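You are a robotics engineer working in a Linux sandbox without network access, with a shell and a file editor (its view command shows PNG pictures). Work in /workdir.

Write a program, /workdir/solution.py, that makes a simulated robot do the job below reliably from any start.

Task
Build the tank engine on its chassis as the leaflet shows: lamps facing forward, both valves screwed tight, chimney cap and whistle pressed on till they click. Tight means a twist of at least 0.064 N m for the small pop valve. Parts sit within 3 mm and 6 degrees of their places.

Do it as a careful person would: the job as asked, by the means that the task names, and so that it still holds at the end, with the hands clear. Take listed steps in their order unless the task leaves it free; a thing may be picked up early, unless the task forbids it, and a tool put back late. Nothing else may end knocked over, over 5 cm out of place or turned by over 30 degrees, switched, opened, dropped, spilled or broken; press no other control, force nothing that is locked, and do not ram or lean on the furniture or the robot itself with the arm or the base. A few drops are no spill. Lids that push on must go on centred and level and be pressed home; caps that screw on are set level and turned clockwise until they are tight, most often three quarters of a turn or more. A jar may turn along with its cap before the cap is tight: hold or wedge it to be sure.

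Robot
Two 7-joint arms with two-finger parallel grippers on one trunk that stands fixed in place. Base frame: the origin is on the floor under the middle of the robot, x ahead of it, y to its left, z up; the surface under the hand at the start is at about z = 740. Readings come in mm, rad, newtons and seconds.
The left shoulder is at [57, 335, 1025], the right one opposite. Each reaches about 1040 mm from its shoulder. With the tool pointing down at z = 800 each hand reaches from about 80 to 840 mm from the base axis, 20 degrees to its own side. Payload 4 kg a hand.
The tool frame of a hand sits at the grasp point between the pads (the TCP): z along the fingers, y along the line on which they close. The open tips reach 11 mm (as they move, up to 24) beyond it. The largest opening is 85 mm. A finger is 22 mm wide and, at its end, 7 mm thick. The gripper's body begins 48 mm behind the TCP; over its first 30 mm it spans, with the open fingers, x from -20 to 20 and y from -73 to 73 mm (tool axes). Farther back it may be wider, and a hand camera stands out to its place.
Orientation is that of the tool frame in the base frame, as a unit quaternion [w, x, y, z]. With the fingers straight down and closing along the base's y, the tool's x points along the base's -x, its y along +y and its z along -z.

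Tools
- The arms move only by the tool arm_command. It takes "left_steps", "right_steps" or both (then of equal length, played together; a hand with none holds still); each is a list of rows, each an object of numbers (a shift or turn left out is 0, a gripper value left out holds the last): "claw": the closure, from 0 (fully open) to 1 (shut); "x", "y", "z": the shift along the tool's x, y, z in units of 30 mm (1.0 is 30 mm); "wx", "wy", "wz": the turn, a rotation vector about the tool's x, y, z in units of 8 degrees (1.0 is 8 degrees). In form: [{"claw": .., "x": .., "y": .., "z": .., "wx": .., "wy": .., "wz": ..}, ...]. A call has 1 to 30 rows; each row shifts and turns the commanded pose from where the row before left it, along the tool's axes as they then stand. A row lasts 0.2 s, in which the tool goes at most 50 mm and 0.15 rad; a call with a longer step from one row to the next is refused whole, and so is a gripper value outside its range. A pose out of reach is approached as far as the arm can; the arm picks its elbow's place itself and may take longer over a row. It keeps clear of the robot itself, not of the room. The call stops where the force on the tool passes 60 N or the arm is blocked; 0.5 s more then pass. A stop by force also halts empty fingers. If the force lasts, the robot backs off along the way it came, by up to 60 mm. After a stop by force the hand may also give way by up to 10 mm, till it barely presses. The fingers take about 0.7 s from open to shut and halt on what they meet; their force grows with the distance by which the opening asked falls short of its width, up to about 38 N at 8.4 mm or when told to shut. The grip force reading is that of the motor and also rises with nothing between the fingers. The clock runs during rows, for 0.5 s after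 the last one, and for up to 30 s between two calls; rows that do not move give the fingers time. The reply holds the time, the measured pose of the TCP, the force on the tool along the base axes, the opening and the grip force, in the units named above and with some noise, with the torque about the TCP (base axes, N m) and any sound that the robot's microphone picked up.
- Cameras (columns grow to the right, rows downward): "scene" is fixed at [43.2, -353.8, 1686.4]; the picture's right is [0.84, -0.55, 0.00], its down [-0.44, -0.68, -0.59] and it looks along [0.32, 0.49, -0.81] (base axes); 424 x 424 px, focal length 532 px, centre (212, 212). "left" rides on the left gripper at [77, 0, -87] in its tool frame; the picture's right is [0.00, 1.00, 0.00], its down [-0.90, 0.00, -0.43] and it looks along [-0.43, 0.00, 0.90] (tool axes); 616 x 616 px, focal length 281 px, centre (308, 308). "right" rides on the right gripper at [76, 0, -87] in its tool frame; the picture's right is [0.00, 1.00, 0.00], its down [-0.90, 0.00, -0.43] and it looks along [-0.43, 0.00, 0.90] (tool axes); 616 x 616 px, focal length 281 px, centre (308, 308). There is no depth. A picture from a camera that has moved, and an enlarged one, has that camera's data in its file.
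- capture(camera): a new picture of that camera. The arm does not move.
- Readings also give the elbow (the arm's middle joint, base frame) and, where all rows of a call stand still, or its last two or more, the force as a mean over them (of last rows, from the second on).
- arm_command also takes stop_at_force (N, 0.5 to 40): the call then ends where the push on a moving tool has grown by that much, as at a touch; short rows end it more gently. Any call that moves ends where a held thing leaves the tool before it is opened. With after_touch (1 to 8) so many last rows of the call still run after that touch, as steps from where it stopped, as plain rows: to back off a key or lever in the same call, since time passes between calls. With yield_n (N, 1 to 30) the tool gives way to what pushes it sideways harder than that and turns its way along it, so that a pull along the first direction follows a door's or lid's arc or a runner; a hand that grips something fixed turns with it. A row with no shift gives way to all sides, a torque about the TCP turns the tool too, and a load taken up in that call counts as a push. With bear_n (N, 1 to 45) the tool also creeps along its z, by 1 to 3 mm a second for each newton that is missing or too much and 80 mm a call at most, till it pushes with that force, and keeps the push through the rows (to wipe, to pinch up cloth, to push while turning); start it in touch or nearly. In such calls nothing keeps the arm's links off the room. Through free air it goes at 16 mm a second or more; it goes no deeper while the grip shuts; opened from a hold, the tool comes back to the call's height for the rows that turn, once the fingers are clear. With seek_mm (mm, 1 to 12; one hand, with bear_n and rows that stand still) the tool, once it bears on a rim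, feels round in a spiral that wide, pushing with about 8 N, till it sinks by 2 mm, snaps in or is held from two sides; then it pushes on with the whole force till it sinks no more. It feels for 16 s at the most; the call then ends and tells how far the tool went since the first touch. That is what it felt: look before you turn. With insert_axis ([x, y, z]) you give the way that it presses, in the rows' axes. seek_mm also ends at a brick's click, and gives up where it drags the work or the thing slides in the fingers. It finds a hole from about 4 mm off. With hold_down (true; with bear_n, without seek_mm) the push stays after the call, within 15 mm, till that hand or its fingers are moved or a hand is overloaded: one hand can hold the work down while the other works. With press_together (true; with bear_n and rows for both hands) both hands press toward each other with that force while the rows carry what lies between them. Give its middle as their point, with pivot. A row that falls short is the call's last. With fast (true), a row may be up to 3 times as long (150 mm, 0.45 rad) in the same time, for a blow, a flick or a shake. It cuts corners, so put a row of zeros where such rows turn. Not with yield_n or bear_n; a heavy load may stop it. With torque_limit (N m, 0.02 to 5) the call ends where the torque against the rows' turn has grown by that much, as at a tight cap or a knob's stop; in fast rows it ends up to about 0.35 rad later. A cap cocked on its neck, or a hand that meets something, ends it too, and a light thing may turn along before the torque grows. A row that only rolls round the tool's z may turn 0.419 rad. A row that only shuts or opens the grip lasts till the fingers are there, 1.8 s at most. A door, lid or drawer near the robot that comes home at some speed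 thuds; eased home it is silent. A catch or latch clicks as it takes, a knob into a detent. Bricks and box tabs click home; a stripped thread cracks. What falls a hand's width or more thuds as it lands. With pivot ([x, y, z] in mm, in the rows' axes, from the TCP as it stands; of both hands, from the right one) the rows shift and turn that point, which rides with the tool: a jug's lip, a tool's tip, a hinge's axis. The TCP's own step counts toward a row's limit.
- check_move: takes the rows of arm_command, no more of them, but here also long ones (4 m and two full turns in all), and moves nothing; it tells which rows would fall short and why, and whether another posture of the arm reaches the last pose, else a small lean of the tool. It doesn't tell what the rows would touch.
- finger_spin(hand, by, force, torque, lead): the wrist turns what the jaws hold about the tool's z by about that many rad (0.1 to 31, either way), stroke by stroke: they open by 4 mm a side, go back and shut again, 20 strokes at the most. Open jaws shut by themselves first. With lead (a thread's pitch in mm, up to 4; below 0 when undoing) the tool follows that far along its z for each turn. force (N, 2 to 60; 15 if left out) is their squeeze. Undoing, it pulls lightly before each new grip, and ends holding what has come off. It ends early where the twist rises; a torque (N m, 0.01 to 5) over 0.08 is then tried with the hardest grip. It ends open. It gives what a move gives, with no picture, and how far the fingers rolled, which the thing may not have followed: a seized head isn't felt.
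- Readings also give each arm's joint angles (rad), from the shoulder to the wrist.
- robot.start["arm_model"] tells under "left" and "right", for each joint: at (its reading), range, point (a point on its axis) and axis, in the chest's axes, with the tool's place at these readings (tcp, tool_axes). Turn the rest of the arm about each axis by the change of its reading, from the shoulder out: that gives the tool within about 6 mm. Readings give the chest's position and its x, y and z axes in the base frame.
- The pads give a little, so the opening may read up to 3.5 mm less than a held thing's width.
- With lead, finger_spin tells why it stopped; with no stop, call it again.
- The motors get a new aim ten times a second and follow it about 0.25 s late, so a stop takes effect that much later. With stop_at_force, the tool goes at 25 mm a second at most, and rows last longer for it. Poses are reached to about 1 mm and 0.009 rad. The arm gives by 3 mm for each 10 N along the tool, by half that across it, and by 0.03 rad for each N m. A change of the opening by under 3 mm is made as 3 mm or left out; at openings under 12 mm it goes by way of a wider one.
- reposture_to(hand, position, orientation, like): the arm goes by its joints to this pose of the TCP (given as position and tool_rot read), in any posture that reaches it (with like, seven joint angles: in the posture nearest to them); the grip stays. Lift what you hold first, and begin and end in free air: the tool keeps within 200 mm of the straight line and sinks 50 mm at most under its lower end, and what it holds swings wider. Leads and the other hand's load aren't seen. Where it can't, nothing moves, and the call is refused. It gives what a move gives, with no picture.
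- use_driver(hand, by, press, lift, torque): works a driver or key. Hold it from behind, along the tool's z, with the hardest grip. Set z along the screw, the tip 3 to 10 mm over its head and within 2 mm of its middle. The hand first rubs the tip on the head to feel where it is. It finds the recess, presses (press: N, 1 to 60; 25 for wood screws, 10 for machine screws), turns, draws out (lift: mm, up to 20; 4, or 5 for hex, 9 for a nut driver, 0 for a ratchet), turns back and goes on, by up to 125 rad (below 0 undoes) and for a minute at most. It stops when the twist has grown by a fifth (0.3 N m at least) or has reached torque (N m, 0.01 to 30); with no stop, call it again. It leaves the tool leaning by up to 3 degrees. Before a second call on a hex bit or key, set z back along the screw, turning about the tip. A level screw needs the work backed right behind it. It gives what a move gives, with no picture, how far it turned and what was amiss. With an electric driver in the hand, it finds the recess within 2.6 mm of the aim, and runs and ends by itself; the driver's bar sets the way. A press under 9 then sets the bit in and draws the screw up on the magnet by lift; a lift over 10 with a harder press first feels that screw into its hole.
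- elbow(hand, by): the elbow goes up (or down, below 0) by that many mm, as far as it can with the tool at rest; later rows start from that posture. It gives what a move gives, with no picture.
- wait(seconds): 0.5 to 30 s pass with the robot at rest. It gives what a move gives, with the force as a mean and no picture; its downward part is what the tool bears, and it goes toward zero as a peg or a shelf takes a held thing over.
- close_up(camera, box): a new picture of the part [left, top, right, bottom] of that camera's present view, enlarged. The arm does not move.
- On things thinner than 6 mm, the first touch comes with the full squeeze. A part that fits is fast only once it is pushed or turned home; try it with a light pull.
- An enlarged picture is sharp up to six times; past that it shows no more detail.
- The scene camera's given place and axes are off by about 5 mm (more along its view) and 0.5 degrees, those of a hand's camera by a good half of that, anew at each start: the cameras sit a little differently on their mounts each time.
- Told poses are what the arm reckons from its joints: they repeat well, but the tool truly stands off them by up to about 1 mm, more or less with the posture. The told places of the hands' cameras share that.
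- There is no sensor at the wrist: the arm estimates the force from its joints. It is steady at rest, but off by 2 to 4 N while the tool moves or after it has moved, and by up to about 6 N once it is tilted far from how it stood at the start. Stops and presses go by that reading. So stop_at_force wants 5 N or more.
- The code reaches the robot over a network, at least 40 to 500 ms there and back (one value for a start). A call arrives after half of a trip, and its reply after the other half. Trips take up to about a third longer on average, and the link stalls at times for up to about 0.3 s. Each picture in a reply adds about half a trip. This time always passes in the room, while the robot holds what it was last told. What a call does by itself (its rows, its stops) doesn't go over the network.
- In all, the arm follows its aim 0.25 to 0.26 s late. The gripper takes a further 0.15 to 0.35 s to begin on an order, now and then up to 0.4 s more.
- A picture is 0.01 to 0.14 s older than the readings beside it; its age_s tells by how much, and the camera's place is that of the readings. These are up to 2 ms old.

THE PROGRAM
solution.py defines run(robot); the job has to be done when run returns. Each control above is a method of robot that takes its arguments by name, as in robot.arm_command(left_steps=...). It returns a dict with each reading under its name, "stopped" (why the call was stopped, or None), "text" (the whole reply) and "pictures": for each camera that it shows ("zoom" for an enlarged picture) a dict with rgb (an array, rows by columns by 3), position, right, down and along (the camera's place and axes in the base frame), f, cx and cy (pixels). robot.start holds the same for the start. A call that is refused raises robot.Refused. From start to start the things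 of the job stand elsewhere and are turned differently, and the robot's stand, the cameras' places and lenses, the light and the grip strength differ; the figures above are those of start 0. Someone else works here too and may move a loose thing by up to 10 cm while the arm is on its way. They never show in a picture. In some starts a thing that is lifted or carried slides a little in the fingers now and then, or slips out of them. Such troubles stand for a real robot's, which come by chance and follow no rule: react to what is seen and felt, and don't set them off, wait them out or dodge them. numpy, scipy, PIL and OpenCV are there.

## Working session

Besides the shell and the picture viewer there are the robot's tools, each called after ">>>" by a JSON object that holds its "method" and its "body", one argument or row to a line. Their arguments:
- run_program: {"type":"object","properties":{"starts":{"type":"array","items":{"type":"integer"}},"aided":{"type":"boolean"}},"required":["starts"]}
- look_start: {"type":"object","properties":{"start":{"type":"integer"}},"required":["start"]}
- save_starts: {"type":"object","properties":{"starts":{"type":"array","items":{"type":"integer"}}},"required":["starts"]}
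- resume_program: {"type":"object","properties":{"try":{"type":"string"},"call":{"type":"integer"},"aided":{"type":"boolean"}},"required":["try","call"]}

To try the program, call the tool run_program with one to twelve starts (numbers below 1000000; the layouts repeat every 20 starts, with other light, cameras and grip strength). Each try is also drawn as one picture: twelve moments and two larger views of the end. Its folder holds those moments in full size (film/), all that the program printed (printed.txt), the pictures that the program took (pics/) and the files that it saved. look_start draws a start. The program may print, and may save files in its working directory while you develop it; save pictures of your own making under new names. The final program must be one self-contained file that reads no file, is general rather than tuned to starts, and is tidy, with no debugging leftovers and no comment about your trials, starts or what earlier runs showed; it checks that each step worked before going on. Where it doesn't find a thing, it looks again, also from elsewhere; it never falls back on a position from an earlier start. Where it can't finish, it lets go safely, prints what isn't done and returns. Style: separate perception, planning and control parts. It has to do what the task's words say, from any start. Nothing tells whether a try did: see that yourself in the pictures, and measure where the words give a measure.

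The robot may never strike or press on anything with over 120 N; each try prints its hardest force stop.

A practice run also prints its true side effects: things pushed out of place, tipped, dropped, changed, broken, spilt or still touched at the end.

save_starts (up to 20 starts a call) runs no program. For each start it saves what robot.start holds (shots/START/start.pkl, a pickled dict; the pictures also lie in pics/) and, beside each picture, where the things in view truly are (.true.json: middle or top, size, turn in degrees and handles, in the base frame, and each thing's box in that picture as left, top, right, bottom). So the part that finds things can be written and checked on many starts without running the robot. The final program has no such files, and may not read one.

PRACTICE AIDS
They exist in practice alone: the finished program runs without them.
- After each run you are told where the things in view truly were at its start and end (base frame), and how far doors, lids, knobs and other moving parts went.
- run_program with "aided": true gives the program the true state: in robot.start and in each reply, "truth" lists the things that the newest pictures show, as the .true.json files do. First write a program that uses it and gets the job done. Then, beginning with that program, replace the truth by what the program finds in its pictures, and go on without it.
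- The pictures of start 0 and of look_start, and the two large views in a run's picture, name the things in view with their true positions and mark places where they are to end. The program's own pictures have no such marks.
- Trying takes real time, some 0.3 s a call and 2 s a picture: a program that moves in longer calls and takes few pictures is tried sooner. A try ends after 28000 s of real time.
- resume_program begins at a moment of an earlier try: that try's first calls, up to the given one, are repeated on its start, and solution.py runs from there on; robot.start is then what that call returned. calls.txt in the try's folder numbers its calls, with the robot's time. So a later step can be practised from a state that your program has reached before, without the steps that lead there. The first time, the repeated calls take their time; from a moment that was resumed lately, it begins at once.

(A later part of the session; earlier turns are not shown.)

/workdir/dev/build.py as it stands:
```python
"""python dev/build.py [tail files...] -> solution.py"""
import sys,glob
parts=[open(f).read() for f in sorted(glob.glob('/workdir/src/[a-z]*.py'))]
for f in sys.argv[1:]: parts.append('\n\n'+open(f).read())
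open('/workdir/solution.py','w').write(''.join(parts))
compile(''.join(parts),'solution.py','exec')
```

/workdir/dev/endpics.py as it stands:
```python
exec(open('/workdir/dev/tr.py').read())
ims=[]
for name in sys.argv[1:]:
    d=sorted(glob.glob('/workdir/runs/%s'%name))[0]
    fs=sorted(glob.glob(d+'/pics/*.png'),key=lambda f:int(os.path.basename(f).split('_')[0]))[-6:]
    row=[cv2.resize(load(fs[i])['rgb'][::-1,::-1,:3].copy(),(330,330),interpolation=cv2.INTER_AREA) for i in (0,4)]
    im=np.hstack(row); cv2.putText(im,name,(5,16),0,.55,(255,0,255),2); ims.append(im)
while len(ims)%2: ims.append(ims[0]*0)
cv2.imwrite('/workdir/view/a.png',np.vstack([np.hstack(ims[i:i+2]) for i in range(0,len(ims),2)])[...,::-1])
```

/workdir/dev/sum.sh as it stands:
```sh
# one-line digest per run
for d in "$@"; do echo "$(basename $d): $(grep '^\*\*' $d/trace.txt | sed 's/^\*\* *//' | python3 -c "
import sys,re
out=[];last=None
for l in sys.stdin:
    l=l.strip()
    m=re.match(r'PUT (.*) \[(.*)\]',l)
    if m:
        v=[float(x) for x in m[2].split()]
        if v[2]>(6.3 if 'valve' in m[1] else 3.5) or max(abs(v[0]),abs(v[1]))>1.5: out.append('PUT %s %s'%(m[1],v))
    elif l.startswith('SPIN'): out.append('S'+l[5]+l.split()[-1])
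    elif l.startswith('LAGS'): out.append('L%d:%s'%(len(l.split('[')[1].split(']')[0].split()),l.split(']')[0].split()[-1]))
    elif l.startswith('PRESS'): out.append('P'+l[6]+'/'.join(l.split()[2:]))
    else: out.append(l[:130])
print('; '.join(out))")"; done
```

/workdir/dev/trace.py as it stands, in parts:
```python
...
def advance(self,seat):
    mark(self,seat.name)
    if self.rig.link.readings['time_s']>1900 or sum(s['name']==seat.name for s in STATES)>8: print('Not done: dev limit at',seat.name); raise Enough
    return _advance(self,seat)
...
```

```bash
cd /workdir && cat src/e_control.py
```

```text
# ======================================================================================
# Control
# ======================================================================================

ROW_SHIFT, ROW_TURN, ROWS = 45.0, 0.14, 30      # the longest row used, in mm and rad, and the rows in a call
LADEN_SHIFT = 30.0  # the longest row with a part in the hand
TOUCH, FIRM_TOUCH = 8.0, 14.0       # the forces in N at which guarded moves end
SQUEEZE = 10.0      # the fingers are asked to close this far into a part, which gives their full force


class Setback(Exception):
    """A step did not work out. The job goes on from what a new look round `spot` shows."""

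    def __init__(self, message, spot=None):
        super().__init__(message)
        self.spot = spot


class OutOfReach(Setback):
    """The arm cannot take a pose."""


def raised(T, height):
    return shift(z=height) @ T


def paced(start, legs, speed=ROW_SHIFT):
    """Poses one row apart along the legs of a way, slower at both ends of each leg."""
    poses = []
    for leg in legs:
        path = [poses[-1] if poses else start] + list(leg)
        steps = np.array([difference(b, a) for a, b in zip(path, path[1:])])
        lengths = np.maximum(np.linalg.norm(steps[:, :3], axis=1) / speed, np.linalg.norm(steps[:, 3:], axis=1) / ROW_TURN) + 1e-9
        ends = np.cumsum(lengths)
        for count in itertools.count(1):
            marks = np.arange(count) + 0.5
            shares = np.minimum(1, np.minimum(marks, count - marks) / (1.5 if speed > 5 else 0.5))
            if shares.sum() >= ends[-1]:
                break
        for mark in np.cumsum(shares) / shares.sum() * ends[-1] if ends[-1] > 1e-4 else ():
            i = min(np.searchsorted(ends, mark), len(ends) - 1)
            poses.append(nudged(path[i], steps[i] * (1 - (ends[i] - mark) / lengths[i])))
    return poses


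def rows_for(start, poses):
    rows = []
    for before, after in zip([start] + list(poses), poses):
        step = inverse(before) @ after
        values = np.concatenate([step[:3, 3] / 30, np.degrees(rotation_vector(step[:3, :3])) / 8])
        rows.append(dict(zip(('x', 'y', 'z', 'wx', 'wy', 'wz'), values.tolist())))
    return rows


class Link:
    """The calls to the robot, with the newest readings."""

    def __init__(self, robot):
        self.robot, self.readings, self.clicks = robot, dict(robot.start), 0

    def call(self, control, **arguments):
        try:
            reply = getattr(self.robot, control)(**arguments)
        except self.robot.Refused as refusal:
            raise Setback(f'{control} was refused: {refusal}') from None
        self.readings.update(reply)
        self.clicks += any(word in str(reply.get('heard')) for word in ('click', 'snap'))
        return reply


@dataclass
class Load:
    """A thing in the fingers."""
    thing: Thing
    pose: np.ndarray        # in the tool frame, as last seen
    expected: np.ndarray    # in the tool frame, as it was gripped or as it has slid since
    width: float
    source: np.ndarray      # where it was taken from


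class Arm:
    """An arm with its gripper and camera. Rows move a commanded pose that cannot be read; `aim` keeps track of it."""

    def __init__(self, link, side):
        self.link, self.side, self.load = link, side, None
        start = link.robot.start
        model, chest = start['arm_model'][side], pose(np.array(start['chest axes']).T, start['chest position'])
        self.chain, self.camera = Chain(model, chest), View(start['pictures'][side])
        self.parking = self.chain.tools(np.array([[*PARKED[side], 0]]))[0, :3, 3]
        self.roll_sign = np.sign(np.dot(model['axis'][-1], np.array(model['tool_axes'])[:, 2]))
        self.offset, self.mount = np.zeros(3), np.eye(4)      # corrections to the told places of the tool and the camera
        self.aim, self.lens = self.tool, inverse(self.tool) @ self.camera.told

    def reading(self, name):
        return self.link.readings[f'{self.side}_{name}']

    @property
    def tool(self):
        w, x, y, z = self.reading('tool_rot')
        return pose(Rotation.from_quat([x, y, z, w]).as_matrix(), self.reading('position') + self.offset)

    @property
    def gap(self):
        return float(np.clip(self.reading('finger_gap'), 0, FULL_GAP))

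    @property
    def roll(self):
        return self.roll_sign * math.degrees(self.reading('joint angles')[-1])

    @property
    def parked(self):
        return np.linalg.norm(self.tool[:3, 3] - self.parking) < 20

    @property
    def twisted(self):
        """Whether the joints have crept toward their stops, the arm leans back or the wrist has flipped over."""
        swivel, lift, upper_arm, _, forearm, wrist, _ = self.reading('joint angles')
        return max(abs(swivel), abs(upper_arm), abs(forearm)) > 2 or lift < -0.35 or wrist < 0

    def outline(self, gap=None):
        """Points on the hand and on what it holds, in the tool frame."""
        points = [hand_points(self.gap)] + ([] if gap is None else [hand_points(gap)])
        if self.load:
            points.append(apply(self.load.pose, self.load.thing.kind.mesh.surface(6.0)[0]))
        return np.concatenate(points)

    def send(self, poses, gap=None, **options):
        """Plays the poses row by row and tells why it stopped, if it did."""
        for batch in batches(len(poses), ROWS):
            chunk = poses[batch]
            rows = rows_for(self.aim, chunk)
            if gap is not None:
                rows[0]['claw'] = float(np.clip(1 - gap / FULL_GAP, 0, 1))
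            stopped = self.link.call('arm_command', **{f'{self.side}_steps': rows}, **options)['stopped']
            self.aim = self.tool if stopped or 'bear_n' in options else chunk[-1]
            if self.load and ('left the tool' in (stopped or '') or self.gap < max(self.load.width - SQUEEZE, 0) + 1.5):
                thing = self.load.thing
                thing.pose, thing.lost, thing.fallen, self.load = self.tool @ self.load.pose, True, True, None
                raise Setback(f'the {thing.kind.name} slipped out of the fingers', thing.middle)
            if stopped:
                return stopped
        return None

    def move(self, *legs, gap=None):
        """Goes through free air."""
        poses = paced(self.aim, legs, LADEN_SHIFT if self.load else ROW_SHIFT)
        if not poses and gap is None:
            return
        poses = poses or [self.aim]
        length = np.linalg.norm(poses[-1][:3, 3] - self.aim[:3, 3])
        stopped = self.send(poses, gap)
        error = difference(self.tool, self.aim)
        astray = np.linalg.norm(error[:3]) > 3 or np.linalg.norm(error[3:]) > 0.04
        self.aim = nudged(self.aim, error * (1 if astray else 0.5 * (length > 15)))
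        if stopped:
            raise Setback(f'the {self.side} arm did not arrive: {stopped}', self.tool[:3, 3])
        if np.linalg.norm(error[:3]) > 8 or np.linalg.norm(error[3:]) > 0.1:
            raise OutOfReach(f'the {self.side} arm fell short')

    def lower(self, depth, speed=2.0, slack=0.0, trim=np.zeros(6)):
        """Goes slowly down by so much, first making a small step aside, and tells whether it met something.

        Friction in the joints can pass for a touch. So one before the last `slack` mm has to repeat at a higher force.
        """
        way, before = [nudged(raised(self.aim, -drop), trim) for drop in (min(depth / 2, 2), depth)], np.inf
        for force in (TOUCH, FIRM_TOUCH, FIRM_TOUCH, FIRM_TOUCH):
            if not self.send(paced(self.aim, [way if force == TOUCH else way[1:]], speed), stop_at_force=force):
                return False
            height = self.tool[2, 3]
            if before - height < 1.2 or height - way[1][2, 3] < slack:
                break
            before = height
        return True

    def sink(self, goal, onward=0.0, slack=0.0):
        """Goes down to a pose in stages and tells whether it met something on the way, or so many mm further on.

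        Each stage makes up for how far the friction in the joints has left the one before aside.
        """
        height, trim = self.aim[2, 3] - goal[2, 3], np.zeros(6)
        self.move([raised(goal, height)])
        for level in [level for level in (14, 6) if level < height - 3] + [0]:
            if self.lower(height - level, 4, trim=trim):
                return True
            height, trim = level, difference(raised(goal, level), self.tool) * 0.8
        return onward > 0 and self.lower(onward, slack=slack, trim=trim)

    def bear(self, force):
        """Presses straight down with a force and rises again. Gives the height to which the tool got."""
        self.send([self.aim] * 10, bear_n=force, insert_axis=(-Z @ self.aim[:3, :3]).tolist())
        height = self.tool[2, 3]
        self.send(paced(self.aim, [[raised(self.aim, 60)]], 8))
        self.aim = self.tool
        return height

    def spin(self, angle, torque, lead):
        """Screws in what is between the fingers, by up to so many rad, and tells whether the twist rose."""
        stopped = self.link.call('finger_spin', hand=self.side, by=angle, torque=torque, lead=lead)['stopped']
        self.aim = self.tool
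        return bool(stopped)

    def set_gap(self, gap):
        self.send([self.aim], gap)

    def take_posture(self, angles):
        """Goes by the joints to these angles, and tells whether there was a way."""
        tool = self.chain.tools(angles[None])[0]
        x, y, z, w = Rotation.from_matrix(tool[:3, :3]).as_quat().tolist()
        try:
            self.link.call('reposture_to', hand=self.side, position=tool[:3, 3].tolist(), orientation=[w, x, y, z], like=angles.tolist())
        except Setback:
            return False
        self.aim = self.tool
        return True

    def reaches(self, poses):
        """Whether the arm can go through these poses, each of which may be far from the one before."""
        return not self.link.call('check_move', **{f'{self.side}_steps': rows_for(self.aim, poses)}).get(
            f'{self.side} hand would fall short')

    def look(self, points=None, margin=12.0):
        """A picture of the hand's camera, enlarged round the points with a margin in mm."""
        camera, size = self.camera, int(self.camera.size[0])
        camera.told = self.tool @ self.lens
        camera.set_mount(self.mount)
        if points is None:
            picture = self.link.call('capture', camera=self.side)['pictures'][self.side]
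        else:
            pixels, depths = camera.project(points)
            low, high = np.clip(pixels.min(0), 0, size), np.clip(pixels.max(0), 0, size)
            side = int(np.clip((high - low).max() + 2 * margin * camera.f / np.median(depths), size / 6 + 1, size))
            left, top = np.clip((low + high - side) / 2, 0, size - side).astype(int).tolist()
            picture = self.link.call('close_up', camera=self.side, box=[left, top, left + side, top + side])['pictures']['zoom']
        picture = dict(picture, position=picture['position'] + self.offset)
        return View(picture, self.mount, [(finger_mesh(round(self.gap)), self.tool)], camera.tints)


class Rig:
    """Both arms among the things of a scene. One works at a time while the other is parked."""

    def __init__(self, robot, scene):
        self.scene, self.link, self.random = scene, Link(robot), np.random.default_rng(0)
        self.arms = {side: Arm(self.link, side) for side in SHOULDERS}

    def heights(self, arm, margin):
        return self.scene.heights(arm.load and arm.load.thing, margin=margin)

    def above(self, arm, tool, least=0.0, gap=None):
        """A pose over this one at which the hand is clear of everything, at least so much higher."""
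        return raised(tool, max(self.heights(arm, 2).lift_for(arm.outline(gap), tool[None], 6)[0], least))

    def easiest(self, tools):
        """The arms with these poses, the pairs that are easiest to take up first."""
        options = []
        for arm in self.arms.values():
            costs = strain(arm.side, tools) + 20 * arm.parked + 0.04 * abs(arm_shape(arm.side, tools)[2] - arm.roll)
            options += [(cost, arm, tool) for cost, tool in zip(costs, tools) if np.isfinite(cost)]
        return [(arm, tool) for _, arm, tool in sorted(options, key=lambda option: option[0])]

    def take_up(self, tools, gap):
        """Brings an empty hand to one of these poses. Gives its arm, or None if neither gets there."""
        for arm, tool in self.easiest(np.array(tools))[:5]:
            with contextlib.suppress(OutOfReach):
                self.claim(arm)
                self.travel(arm, tool, gap)
                return arm
        return None

    def withdraw(self, arm):
        arm.move([self.above(arm, arm.aim, 45)])

    def claim(self, arm):
        """Parks the other arm, and gives this one an easy posture if it has lost that."""
        for other in self.arms.values():
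            if other is not arm:
                self.park(other)
        if arm.twisted:
            self.unwind(arm)

    def park(self, arm):
        if not arm.parked and not arm.twisted:
            poses = np.array([tool_pose(arm.parking, yaw) for yaw in range(0, 360, 15)])
            with contextlib.suppress(OutOfReach):
                self.travel(arm, poses[np.argmin(abs(arm_shape(arm.side, poses)[2] - np.clip(arm.roll, -120, 120)))])
        if not arm.parked:
            self.unwind(arm)

    def unwind(self, arm):
        """Parks an arm joint by joint, which works from any posture and ends in an easy one."""
        heights = self.scene.wary_heights(arm.load and arm.load.thing)
        rise = heights.lift_for(arm.outline(), arm.aim[None], 70)[0]
        for share in (1, 0.6, 0.3) if rise else ():
            if arm.reaches([raised(arm.aim, share * rise)]):
                arm.move([raised(arm.aim, share * rise)])
                break
        for _ in range(10):
            start = np.array(arm.reading('joint angles'))
            end = np.append(PARKED[arm.side], np.clip(start[6], -2, 2))
            way = way_by_joints(arm.chain, start, end, heights, arm.outline(), self.random)
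            if all(arm.take_posture(angles) for angles in way) or arm.take_posture(end):
                return
            start = np.array(arm.reading('joint angles'))
            arm.take_posture(start + 0.2 * self.random.random(7) * np.clip(end - start, -1, 1))
        raise Setback(f'the {arm.side} arm is stuck in its posture')

    def carry(self, arm, goal):
        """Takes what the hand holds to the goal, by way of an easy posture if the present one does not lead there."""
        try:
            self.travel(arm, goal)
        except OutOfReach:
            self.unwind(arm)
            self.travel(arm, goal)

    def travel(self, arm, goal, gap=None):
        """Takes the tool over everything to the goal, and slowly where it has to go down among the things.

        The fingers change their opening once they are clear.
        """
        heights = self.scene.wary_heights(arm.load and arm.load.thing)
        if np.linalg.norm(difference(goal, arm.aim)[:2]) < 15 and close(goal, arm.aim, 80, 12) and gap is None:
            top = max(goal[2, 3], arm.aim[2, 3])
            arm.move([raised(arm.aim, top - arm.aim[2, 3])], [raised(goal, top - goal[2, 3])], [goal])
            return
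        try:
            for up, across, down in route(arm.side, arm.aim, goal, arm.roll, heights, arm.outline(gap)):
                if arm.reaches(up + across[1::2] + down):
                    break
            else:
                raise OutOfReach(f'the {arm.side} arm cannot get there')
            unsafe = max(across[-1][2, 3] - goal[2, 3] - 12, 0)
            if gap is None or abs(gap - arm.gap) < 0.5:
                arm.move(up, across, [raised(goal, unsafe)])
            else:
                arm.move(up)
                arm.move(across, [raised(goal, unsafe)], gap=gap)
        except OutOfReach:
            self.scene.refused.append((arm.side, goal))
            raise
        if unsafe and arm.lower(unsafe, 5):
            raise Setback(f'the {arm.side} hand met something on its way down', goal[:3, 3])

    def rehearse(self, arm, *tools):
        """Makes sure, without moving, that the arm can go down to each of these poses in turn."""
        path, at, roll, heights = [], arm.aim, arm.roll, self.scene.wary_heights()
        for tool in tools:
            up, across, down = route(arm.side, at, tool, roll, heights, arm.outline())[0]
            path += up + across[3::4] + down
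            at, roll = tool, arm_shape(arm.side, tool)[2]
            if not arm.reaches(path):
                self.scene.refused.append((arm.side, tool))
                raise OutOfReach(f'the {arm.side} arm cannot take the planned grip')
```

```bash
cd /workdir && sed -i "s/>1900 or/>2700 or/" dev/trace.py && python dev/build.py dev/trace.py && python -c "import ast;ast.parse(open('solution.py').read())" && wc -l solution.py
```

```text
2419 solution.py
```

>>> {"method": "run_program", "body": {
  "starts": [21,24,22,23,50,55,56,54]
}}

```text
start 21: the program ran to its end; ended at 1351 s after 755 calls; force stops 0; side effects: none; picture: runs/028_start21/film.png
truly, at the start (base frame, mm): engine chassis middle [465.0, 200.0, 789.0], turned -90.0 degrees; side tank middle [418.0, 500.0, 772.0], turned -90.0 degrees; filler lid middle [364.0, 530.0, 755.0], turned -90.0 degrees; small sandbox middle [450.0, -60.0, 759.0], turned -87.0 degrees; engine headlamp middle [380.0, 96.0, 758.0], turned 128.0 degrees; side tank middle [478.0, 500.0, 772.0], turned -90.0 degrees; filler lid middle [375.0, 451.0, 755.0], turned -137.0 degrees; small sandbox middle [415.0, -100.0, 759.0], turned -90.0 degrees; engine headlamp middle [371.0, 42.0, 758.0], turned -47.0 degrees; smokebox middle [579.0, -58.0, 792.0], turned 100.0 degrees; engine boiler middle [605.0, 206.0, 795.0], turned -90.0 degrees; chimney middle [473.0, -16.0, 767.0], turned -27.0 degrees; brass dome cover middle [564.0, 8.0, 763.0], turned -48.0 degrees; coal bunker middle [620.0, 525.0, 774.0], turned 0.0 degrees; coal load middle [524.0, 504.0, 758.0], turned -1.0 degrees; engine cab middle [621.0, 378.0, 793.0], turned 0.0 degrees
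truly, at the end (base frame, mm): engine chassis middle [465.0, 200.0, 789.0], turned -90.0 degrees; side tank middle [424.0, 200.0, 845.0], turned -90.0 degrees; filler lid middle [507.0, 157.0, 868.0], turned -121.0 degrees; small sandbox middle [509.0, 85.0, 832.0], turned -90.0 degrees; engine headlamp middle [508.0, 39.0, 831.0], turned -90.0 degrees; side tank middle [507.0, 200.0, 845.0], turned -90.0 degrees; filler lid middle [424.0, 156.0, 868.0], turned -151.0 degrees; small sandbox middle [421.0, 85.0, 832.0], turned 90.0 degrees; engine headlamp middle [424.0, 38.0, 831.0], turned -88.0 degrees; smokebox middle [466.0, 75.0, 865.0], turned -90.0 degrees; engine boiler middle [465.0, 180.0, 868.0], turned -90.0 degrees; chimney middle [466.0, 75.0, 916.0], turned -16.0 degrees; brass dome cover middle [465.0, 155.0, 910.0], turned -55.0 degrees; coal bunker middle [465.0, 345.0, 847.0], turned -90.0 degrees; coal load middle [466.0, 345.0, 874.0], turned -90.0 degrees; engine cab middle [466.0, 293.0, 866.0], turned 90.0 degrees
#157 right side tank: the side tank is not where it was
#305 front valve: the right arm cannot take the planned grip
#755 The engine is built.

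start 24: the program ran to its end; ended at 1231 s after 689 calls; force stops 0; side effects: none; picture: runs/028_start24/film.png
truly, at the start (base frame, mm): engine chassis middle [465.0, 200.0, 789.0], turned -90.0 degrees; side tank middle [418.0, 500.0, 772.0], turned -90.0 degrees; filler lid middle [364.0, 530.0, 755.0], turned -90.0 degrees; small sandbox middle [388.0, -51.0, 759.0], turned -145.0 degrees; engine headlamp middle [363.0, 47.0, 758.0], turned -93.0 degrees; side tank middle [478.0, 500.0, 772.0], turned -90.0 degrees; filler lid middle [364.0, 475.0, 755.0], turned -90.0 degrees; small sandbox middle [415.0, -100.0, 759.0], turned -90.0 degrees; engine headlamp middle [558.0, 2.0, 758.0], turned 97.0 degrees; smokebox middle [538.0, -79.0, 792.0], turned 108.0 degrees; engine boiler middle [576.0, 224.0, 795.0], turned -89.0 degrees; chimney middle [601.0, -98.0, 767.0], turned -114.0 degrees; brass dome cover middle [635.0, -52.0, 763.0], turned 124.0 degrees; coal bunker middle [620.0, 525.0, 774.0], turned 0.0 degrees; coal load middle [542.0, 512.0, 758.0], turned 0.0 degrees; engine cab middle [625.0, 391.0, 793.0], turned 103.0 degrees
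truly, at the end (base frame, mm): engine chassis middle [465.0, 200.0, 789.0], turned -90.0 degrees; side tank middle [423.0, 200.0, 845.0], turned -90.0 degrees; small sandbox middle [509.0, 84.0, 832.0], turned -90.0 degrees; engine headlamp middle [507.0, 39.0, 831.0], turned -90.0 degrees; side tank middle [507.0, 200.0, 845.0], turned -90.0 degrees; filler lid middle [423.0, 156.0, 868.0], turned -108.0 degrees; small sandbox middle [421.0, 85.0, 832.0], turned -90.0 degrees; engine headlamp middle [424.0, 38.0, 831.0], turned -89.0 degrees; smokebox middle [465.0, 75.0, 865.0], turned -90.0 degrees; engine boiler middle [465.0, 181.0, 868.0], turned -90.0 degrees; chimney middle [465.0, 76.0, 916.0], turned -82.0 degrees; brass dome cover middle [465.0, 156.0, 910.0], turned 150.0 degrees; coal bunker middle [466.0, 346.0, 847.0], turned -90.0 degrees; coal load middle [466.0, 345.0, 874.0], turned -90.0 degrees; engine cab middle [465.0, 293.0, 866.0], turned 90.0 degrees; cab roof middle [466.0, 294.0, 917.0], turned -90.0 degrees
#689 The engine is built.

start 22: the program ran to its end; ended at 1297 s after 755 calls; force stops 0; side effects: none; picture: runs/028_start22/film.png
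truly, at the start (base frame, mm): engine chassis middle [365.0, 200.0, 789.0], turned -90.0 degrees; side tank middle [318.0, 500.0, 772.0], turned -90.0 degrees; filler lid middle [270.0, 525.0, 755.0], turned -128.0 degrees; small sandbox middle [279.0, -38.0, 759.0], turned -168.0 degrees; engine headlamp middle [261.0, 6.0, 758.0], turned 10.0 degrees; side tank middle [409.0, 418.0, 772.0], turned -4.0 degrees; filler lid middle [277.0, 482.0, 755.0], turned 75.0 degrees; small sandbox middle [336.0, -114.0, 759.0], turned -101.0 degrees; engine headlamp middle [392.0, -101.0, 758.0], turned -95.0 degrees; smokebox middle [398.0, -37.0, 792.0], turned -117.0 degrees; engine boiler middle [505.0, 206.0, 795.0], turned -90.0 degrees; chimney middle [263.0, 88.0, 767.0], turned 130.0 degrees; brass dome cover middle [539.0, -122.0, 763.0], turned 146.0 degrees; coal bunker middle [529.0, 517.0, 774.0], turned -154.0 degrees; coal load middle [442.0, 512.0, 758.0], turned 0.0 degrees; engine cab middle [521.0, 378.0, 793.0], turned 0.0 degrees
truly, at the end (base frame, mm): engine chassis middle [365.0, 200.0, 789.0], turned -90.0 degrees; side tank middle [407.0, 200.0, 845.0], turned -90.0 degrees; filler lid middle [407.0, 156.0, 868.0], turned -165.0 degrees; small sandbox middle [409.0, 84.0, 832.0], turned -90.0 degrees; engine headlamp middle [323.0, 38.0, 831.0], turned -91.0 degrees; side tank middle [323.0, 200.0, 845.0], turned -90.0 degrees; filler lid middle [322.0, 157.0, 868.0], turned 50.0 degrees; small sandbox middle [321.0, 84.0, 832.0], turned 91.0 degrees; engine headlamp middle [407.0, 38.0, 831.0], turned -89.0 degrees; smokebox middle [366.0, 75.0, 865.0], turned -90.0 degrees; engine boiler middle [365.0, 181.0, 868.0], turned -90.0 degrees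; chimney middle [366.0, 74.0, 916.0], turned 48.0 degrees; brass dome cover middle [365.0, 156.0, 910.0], turned 150.0 degrees; coal bunker middle [366.0, 345.0, 847.0], turned -90.0 degrees; coal load middle [366.0, 345.0, 874.0], turned -90.0 degrees; engine cab middle [365.0, 293.0, 866.0], turned 90.0 degrees
#165 smokebox: the smokebox slipped out of the fingers
#755 The engine is built.

start 23: the program ran to its end; ended at 1464 s after 784 calls; force stops 0; side effects: none; picture: runs/028_start23/film.png
truly, at the start (base frame, mm): engine chassis middle [465.0, 250.0, 789.0], turned -90.0 degrees; side tank middle [418.0, 550.0, 772.0], turned -90.0 degrees; filler lid middle [549.0, 497.0, 755.0], turned -134.0 degrees; small sandbox middle [376.0, 169.0, 759.0], turned -63.0 degrees; engine headlamp middle [558.0, 45.0, 758.0], turned -23.0 degrees; side tank middle [478.0, 550.0, 772.0], turned -90.0 degrees; filler lid middle [360.0, 484.0, 755.0], turned -147.0 degrees; small sandbox middle [414.0, 26.0, 759.0], turned 124.0 degrees; engine headlamp middle [628.0, -4.0, 758.0], turned 27.0 degrees; smokebox middle [570.0, -4.0, 792.0], turned -90.0 degrees; engine boiler middle [612.0, 256.0, 795.0], turned -69.0 degrees; chimney middle [412.0, -25.0, 767.0], turned 170.0 degrees; brass dome cover middle [508.0, -51.0, 763.0], turned -26.0 degrees; coal bunker middle [620.0, 575.0, 774.0], turned 0.0 degrees; coal load middle [545.0, 580.0, 758.0], turned 167.0 degrees; engine cab middle [621.0, 428.0, 793.0], turned 0.0 degrees
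truly, at the end (base frame, mm): engine chassis middle [465.0, 250.0, 789.0], turned -90.0 degrees; side tank middle [423.0, 250.0, 845.0], turned -90.0 degrees; filler lid middle [507.0, 206.0, 868.0], turned -79.0 degrees; small sandbox middle [421.0, 134.0, 832.0], turned -90.0 degrees; engine headlamp middle [507.0, 88.0, 831.0], turned -90.0 degrees; side tank middle [507.0, 250.0, 845.0], turned -90.0 degrees; filler lid middle [423.0, 206.0, 868.0], turned -170.0 degrees; small sandbox middle [509.0, 135.0, 832.0], turned -90.0 degrees; engine headlamp middle [423.0, 88.0, 831.0], turned -90.0 degrees; smokebox middle [465.0, 125.0, 865.0], turned -90.0 degrees; engine boiler middle [465.0, 230.0, 868.0], turned -90.0 degrees; chimney middle [465.0, 125.0, 916.0], turned 163.0 degrees; brass dome cover middle [465.0, 205.0, 910.0], turned 0.0 degrees; coal bunker middle [465.0, 395.0, 847.0], turned -90.0 degrees; coal load middle [465.0, 394.0, 874.0], turned 90.0 degrees; engine cab middle [465.0, 343.0, 866.0], turned -90.0 degrees
#281 front valve: the valve slipped out of the fingers
#702 left sandbox: the sandbox has shifted in the fingers
#784 The engine is built.

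start 50: the program ran to its end; ended at 1329 s after 716 calls; force stops 0; side effects: none; picture: runs/028_start50/film.png
truly, at the start (base frame, mm): engine chassis middle [365.0, 100.0, 789.0], turned -90.0 degrees; side tank middle [318.0, 400.0, 772.0], turned -90.0 degrees; filler lid middle [370.0, 308.0, 755.0], turned 94.0 degrees; small sandbox middle [477.0, -17.0, 759.0], turned -113.0 degrees; engine headlamp middle [264.0, -128.0, 758.0], turned -90.0 degrees; side tank middle [378.0, 400.0, 772.0], turned -90.0 degrees; filler lid middle [322.0, 311.0, 755.0], turned 93.0 degrees; small sandbox middle [314.0, -185.0, 759.0], turned -148.0 degrees; engine headlamp middle [478.0, -127.0, 758.0], turned -146.0 degrees; smokebox middle [484.0, -186.0, 792.0], turned -16.0 degrees; engine boiler middle [505.0, 106.0, 795.0], turned -90.0 degrees; chimney middle [538.0, -176.0, 767.0], turned 7.0 degrees; brass dome cover middle [375.0, -205.0, 763.0], turned -90.0 degrees; coal bunker middle [520.0, 425.0, 774.0], turned 0.0 degrees; coal load middle [442.0, 412.0, 758.0], turned 0.0 degrees; engine cab middle [534.0, 294.0, 793.0], turned -112.0 degrees
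truly, at the end (base frame, mm): engine chassis middle [365.0, 100.0, 789.0], turned -90.0 degrees; side tank middle [323.0, 100.0, 845.0], turned -90.0 degrees; filler lid middle [323.0, 56.0, 868.0], turned 162.0 degrees; small sandbox middle [409.0, -16.0, 832.0], turned -90.0 degrees; engine headlamp middle [407.0, -62.0, 831.0], turned -90.0 degrees; side tank middle [407.0, 100.0, 845.0], turned -90.0 degrees; small sandbox middle [322.0, -16.0, 832.0], turned -90.0 degrees; engine headlamp middle [323.0, -61.0, 831.0], turned -90.0 degrees; smokebox middle [365.0, -25.0, 865.0], turned -89.0 degrees; engine boiler middle [365.0, 81.0, 868.0], turned -90.0 degrees; chimney middle [365.0, -26.0, 916.0], turned 36.0 degrees; brass dome cover middle [365.0, 56.0, 910.0], turned -2.0 degrees; coal bunker middle [365.0, 245.0, 847.0], turned -90.0 degrees; coal load middle [365.0, 245.0, 874.0], turned 90.0 degrees; engine cab middle [365.0, 193.0, 866.0], turned -90.0 degrees; cab roof middle [365.0, 193.0, 917.0], turned -90.0 degrees
#362 dome cover: the dome cover slipped out of the fingers
#556 whistle: the right arm cannot take the planned grip
#716 The engine is built.

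start 55: the program ran to its end; ended at 1539 s after 772 calls; force stops 0; side effects: none; picture: runs/028_start55/film.png
truly, at the start (base frame, mm): engine chassis middle [415.0, 200.0, 789.0], turned -90.0 degrees; side tank middle [368.0, 500.0, 772.0], turned -90.0 degrees; filler lid middle [314.0, 530.0, 755.0], turned -90.0 degrees; small sandbox middle [512.0, 76.0, 759.0], turned -102.0 degrees; engine headlamp middle [330.0, -58.0, 758.0], turned 8.0 degrees; side tank middle [428.0, 500.0, 772.0], turned -90.0 degrees; filler lid middle [484.0, 416.0, 755.0], turned 40.0 degrees; small sandbox middle [365.0, -100.0, 759.0], turned -90.0 degrees; engine headlamp middle [467.0, -36.0, 758.0], turned 21.0 degrees; smokebox middle [520.0, -54.0, 792.0], turned -90.0 degrees; engine boiler middle [555.0, 206.0, 795.0], turned -90.0 degrees; chimney middle [510.0, 19.0, 767.0], turned -98.0 degrees; brass dome cover middle [588.0, -78.0, 763.0], turned -98.0 degrees; coal bunker middle [570.0, 525.0, 774.0], turned 0.0 degrees; coal load middle [492.0, 512.0, 758.0], turned 0.0 degrees; engine cab middle [571.0, 378.0, 793.0], turned 0.0 degrees
truly, at the end (base frame, mm): engine chassis middle [415.0, 200.0, 789.0], turned -90.0 degrees; side tank middle [373.0, 200.0, 845.0], turned -90.0 degrees; filler lid middle [373.0, 156.0, 868.0], turned -121.0 degrees; small sandbox middle [459.0, 84.0, 832.0], turned -90.0 degrees; engine headlamp middle [457.0, 38.0, 831.0], turned -90.0 degrees; side tank middle [457.0, 200.0, 845.0], turned -90.0 degrees; filler lid middle [457.0, 155.0, 868.0], turned 25.0 degrees; small sandbox middle [371.0, 84.0, 832.0], turned 90.0 degrees; engine headlamp middle [373.0, 38.0, 831.0], turned -90.0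 degrees; smokebox middle [415.0, 75.0, 865.0], turned -90.0 degrees; engine boiler middle [415.0, 180.0, 868.0], turned -90.0 degrees; chimney middle [415.0, 74.0, 916.0], turned -102.0 degrees; brass dome cover middle [414.0, 155.0, 910.0], turned -64.0 degrees; coal bunker middle [416.0, 345.0, 847.0], turned -90.0 degrees; coal load middle [416.0, 345.0, 874.0], turned -90.0 degrees; engine cab middle [415.0, 293.0, 866.0], turned 90.0 degrees
#106 right side tank: the side tank is not where it was
#259 front valve: the valve slipped out of the fingers
#524 coal: the coal slipped out of the fingers
#772 The engine is built.

start 56: the program ran to its end; ended at 1182 s after 702 calls; force stops 0; side effects: none; picture: runs/028_start56/film.png
truly, at the start (base frame, mm): engine chassis middle [465.0, 250.0, 789.0], turned -90.0 degrees; side tank middle [418.0, 550.0, 772.0], turned -90.0 degrees; filler lid middle [376.0, 571.0, 755.0], turned -39.0 degrees; small sandbox middle [373.0, 126.0, 759.0], turned 118.0 degrees; engine headlamp middle [546.0, -6.0, 758.0], turned -69.0 degrees; side tank middle [478.0, 550.0, 772.0], turned -90.0 degrees; filler lid middle [364.0, 525.0, 755.0], turned -90.0 degrees; small sandbox middle [398.0, -45.0, 759.0], turned 85.0 degrees; engine headlamp middle [633.0, 135.0, 758.0], turned -7.0 degrees; smokebox middle [604.0, 27.0, 792.0], turned -166.0 degrees; engine boiler middle [605.0, 256.0, 795.0], turned -90.0 degrees; chimney middle [461.0, 26.0, 767.0], turned 75.0 degrees; brass dome cover middle [507.0, -4.0, 763.0], turned 94.0 degrees; coal bunker middle [620.0, 575.0, 774.0], turned 0.0 degrees; coal load middle [542.0, 562.0, 758.0], turned 0.0 degrees; engine cab middle [621.0, 428.0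, 793.0], turned 0.0 degrees
truly, at the end (base frame, mm): engine chassis middle [465.0, 250.0, 789.0], turned -90.0 degrees; side tank middle [423.0, 250.0, 845.0], turned -90.0 degrees; filler lid middle [506.0, 206.0, 868.0], turned -68.0 degrees; small sandbox middle [421.0, 134.0, 832.0], turned 90.0 degrees; engine headlamp middle [507.0, 88.0, 831.0], turned -90.0 degrees; side tank middle [507.0, 251.0, 845.0], turned -90.0 degrees; filler lid middle [423.0, 206.0, 868.0], turned -117.0 degrees; small sandbox middle [509.0, 134.0, 832.0], turned 91.0 degrees; engine headlamp middle [423.0, 88.0, 831.0], turned -89.0 degrees; smokebox middle [465.0, 125.0, 865.0], turned -90.0 degrees; engine boiler middle [465.0, 231.0, 868.0], turned -90.0 degrees; chimney middle [465.0, 125.0, 916.0], turned 102.0 degrees; brass dome cover middle [465.0, 206.0, 910.0], turned 93.0 degrees; coal bunker middle [465.0, 395.0, 847.0], turned -90.0 degrees; coal load middle [465.0, 396.0, 874.0], turned -90.0 degrees; engine cab middle [465.0, 343.0, 866.0], turned -90.0 degrees
#702 The engine is built.

start 54: the program ran to its end; ended at 1287 s after 712 calls; force stops 0; side effects: none; picture: runs/028_start54/film.png
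truly, at the start (base frame, mm): engine chassis middle [515.0, 200.0, 789.0], turned -90.0 degrees; side tank middle [468.0, 500.0, 772.0], turned -90.0 degrees; filler lid middle [414.0, 530.0, 755.0], turned -90.0 degrees; small sandbox middle [411.0, -62.0, 759.0], turned 109.0 degrees; engine headlamp middle [455.0, -80.0, 758.0], turned -168.0 degrees; side tank middle [528.0, 500.0, 772.0], turned -90.0 degrees; filler lid middle [428.0, 485.0, 755.0], turned -57.0 degrees; small sandbox middle [464.0, -119.0, 759.0], turned -177.0 degrees; engine headlamp middle [430.0, 12.0, 758.0], turned -120.0 degrees; smokebox middle [589.0, -73.0, 792.0], turned -29.0 degrees; engine boiler middle [630.0, 225.0, 795.0], turned -98.0 degrees; chimney middle [422.0, -124.0, 767.0], turned -154.0 degrees; brass dome cover middle [412.0, 140.0, 763.0], turned -51.0 degrees; coal bunker middle [670.0, 525.0, 774.0], turned 0.0 degrees; coal load middle [590.0, 457.0, 758.0], turned 24.0 degrees; engine cab middle [671.0, 378.0, 793.0], turned 0.0 degrees
truly, at the end (base frame, mm): engine chassis middle [515.0, 200.0, 789.0], turned -90.0 degrees; side tank middle [473.0, 200.0, 845.0], turned -90.0 degrees; small sandbox middle [559.0, 84.0, 832.0], turned -90.0 degrees; engine headlamp middle [474.0, 39.0, 831.0], turned -90.0 degrees; side tank middle [557.0, 201.0, 845.0], turned -90.0 degrees; filler lid middle [473.0, 156.0, 868.0], turned -78.0 degrees; small sandbox middle [472.0, 85.0, 832.0], turned -90.0 degrees; engine headlamp middle [557.0, 39.0, 831.0], turned -91.0 degrees; smokebox middle [515.0, 75.0, 865.0], turned -90.0 degrees; engine boiler middle [515.0, 181.0, 868.0], turned -90.0 degrees; chimney middle [516.0, 75.0, 916.0], turned -140.0 degrees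; brass dome cover middle [515.0, 156.0, 910.0], turned 65.0 degrees; coal bunker middle [515.0, 346.0, 847.0], turned -90.0 degrees; coal load middle [516.0, 346.0, 874.0], turned 90.0 degrees; engine cab middle [516.0, 294.0, 866.0], turned 90.0 degrees; cab roof middle [516.0, 294.0, 917.0], turned -90.0 degrees
#712 The engine is built.
```

```bash
cd /workdir && bash dev/sum.sh runs/028_start{21,24,22,23,50,55,56,54}; python dev/endpics.py 028_start21 028_start24 028_start22 028_start23 028_start50 028_start55 028_start56 028_start54; ls runs/028_start21
```

```text
028_start21: find[1] views [11, 22] of 21 NOT ['chimney', 'lamp', 'lamp', 'valve'] leads [('lamp', '[372 40 762]', 0.76), ('valve', '[509 -47 7; right side tank: the side tank is not where it was; PUT rear valve [0.1, -0.2, 10.3]; SF2.2; ST0.6; L4:3.2; front valve: the right arm cannot take the planned grip; SF2.5; ST0.5; L4:4.5; PT1/2.3; PT1/1.4; The engine is built.
028_start24: SF2.2; ST0.6; L4:3.6; SF2.3; ST0.7; L4:3.8; PT1/1.3; PT1/1.6; The engine is built.
028_start22: smokebox: the smokebox slipped out of the fingers; SF2.0; ST0.3; L2:2.5; PUT front valve [-0.3, -0.0, 8.2]; SF2.7; ST1.0; L4:3.; PT1/1.2; PT1/1.1; The engine is built.
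028_start23: find[1] views [11, 22] of 21 NOT ['cab'] leads [('cab', '[620 427 793]', 0.76), ('cab', '[681 436 791]', 0.43)] 34s; SF2.4; ST0.8; L4:4.3; front valve: the valve slipped out of the fingers; SF2.9; ST1.4; L3:3.2; PT1/0.9; PT1/1.2; left sandbox: the sandbox has shifted in the fingers; The engine is built.
028_start50: find[1] views [11, 22] of 21 NOT ['lamp'] leads [('lamp', '[477 -128 762]', 0.71)] 42s; SF1.9; ST1.2; L6:4.3; ST4.6; SF3.0; ST1.3; L4:5.; dome cover: the dome cover slipped out of the fingers; PT1/0.8; whistle: the right arm cannot take the planned grip; PT1/1.4; The engine is built.
028_start55: right side tank: the side tank is not where it was; SF2.2; ST0.6; L5:5.5; front valve: the valve slipped out of the fingers; PUT front valve [-0.4, 0.7, 7.2]; PUT front valve [1.7, 0.1, 3.4]; SF2.6; ST1.2; L5:5.6; PT1/1.0; coal: the coal slipped out of the fingers; PT1/1.1; The engine is built.
028_start56: find[1] views [11, 22] of 21 NOT ['whistle'] leads [('whistle', '[324 104 746]', 0.66), ('whistle', '[329 108 750]', 0.65), ('whis; SF2.0; ST0.7; L4:4.5; PUT front valve [0.3, -0.5, 7.6]; SF2.5; ST1.0; L4:2.7; PT1/0.8; PT1/1.2; The engine is built.
028_start54: SF2.2; ST0.2; L4:3.6; SF2.4; ST0.7; L4:4.4; PT1/1.0; PT1/1.2; The engine is built.
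calls.txt
film
film.png
pics
printed.txt
solution.py
trace.pkl
trace.txt
```

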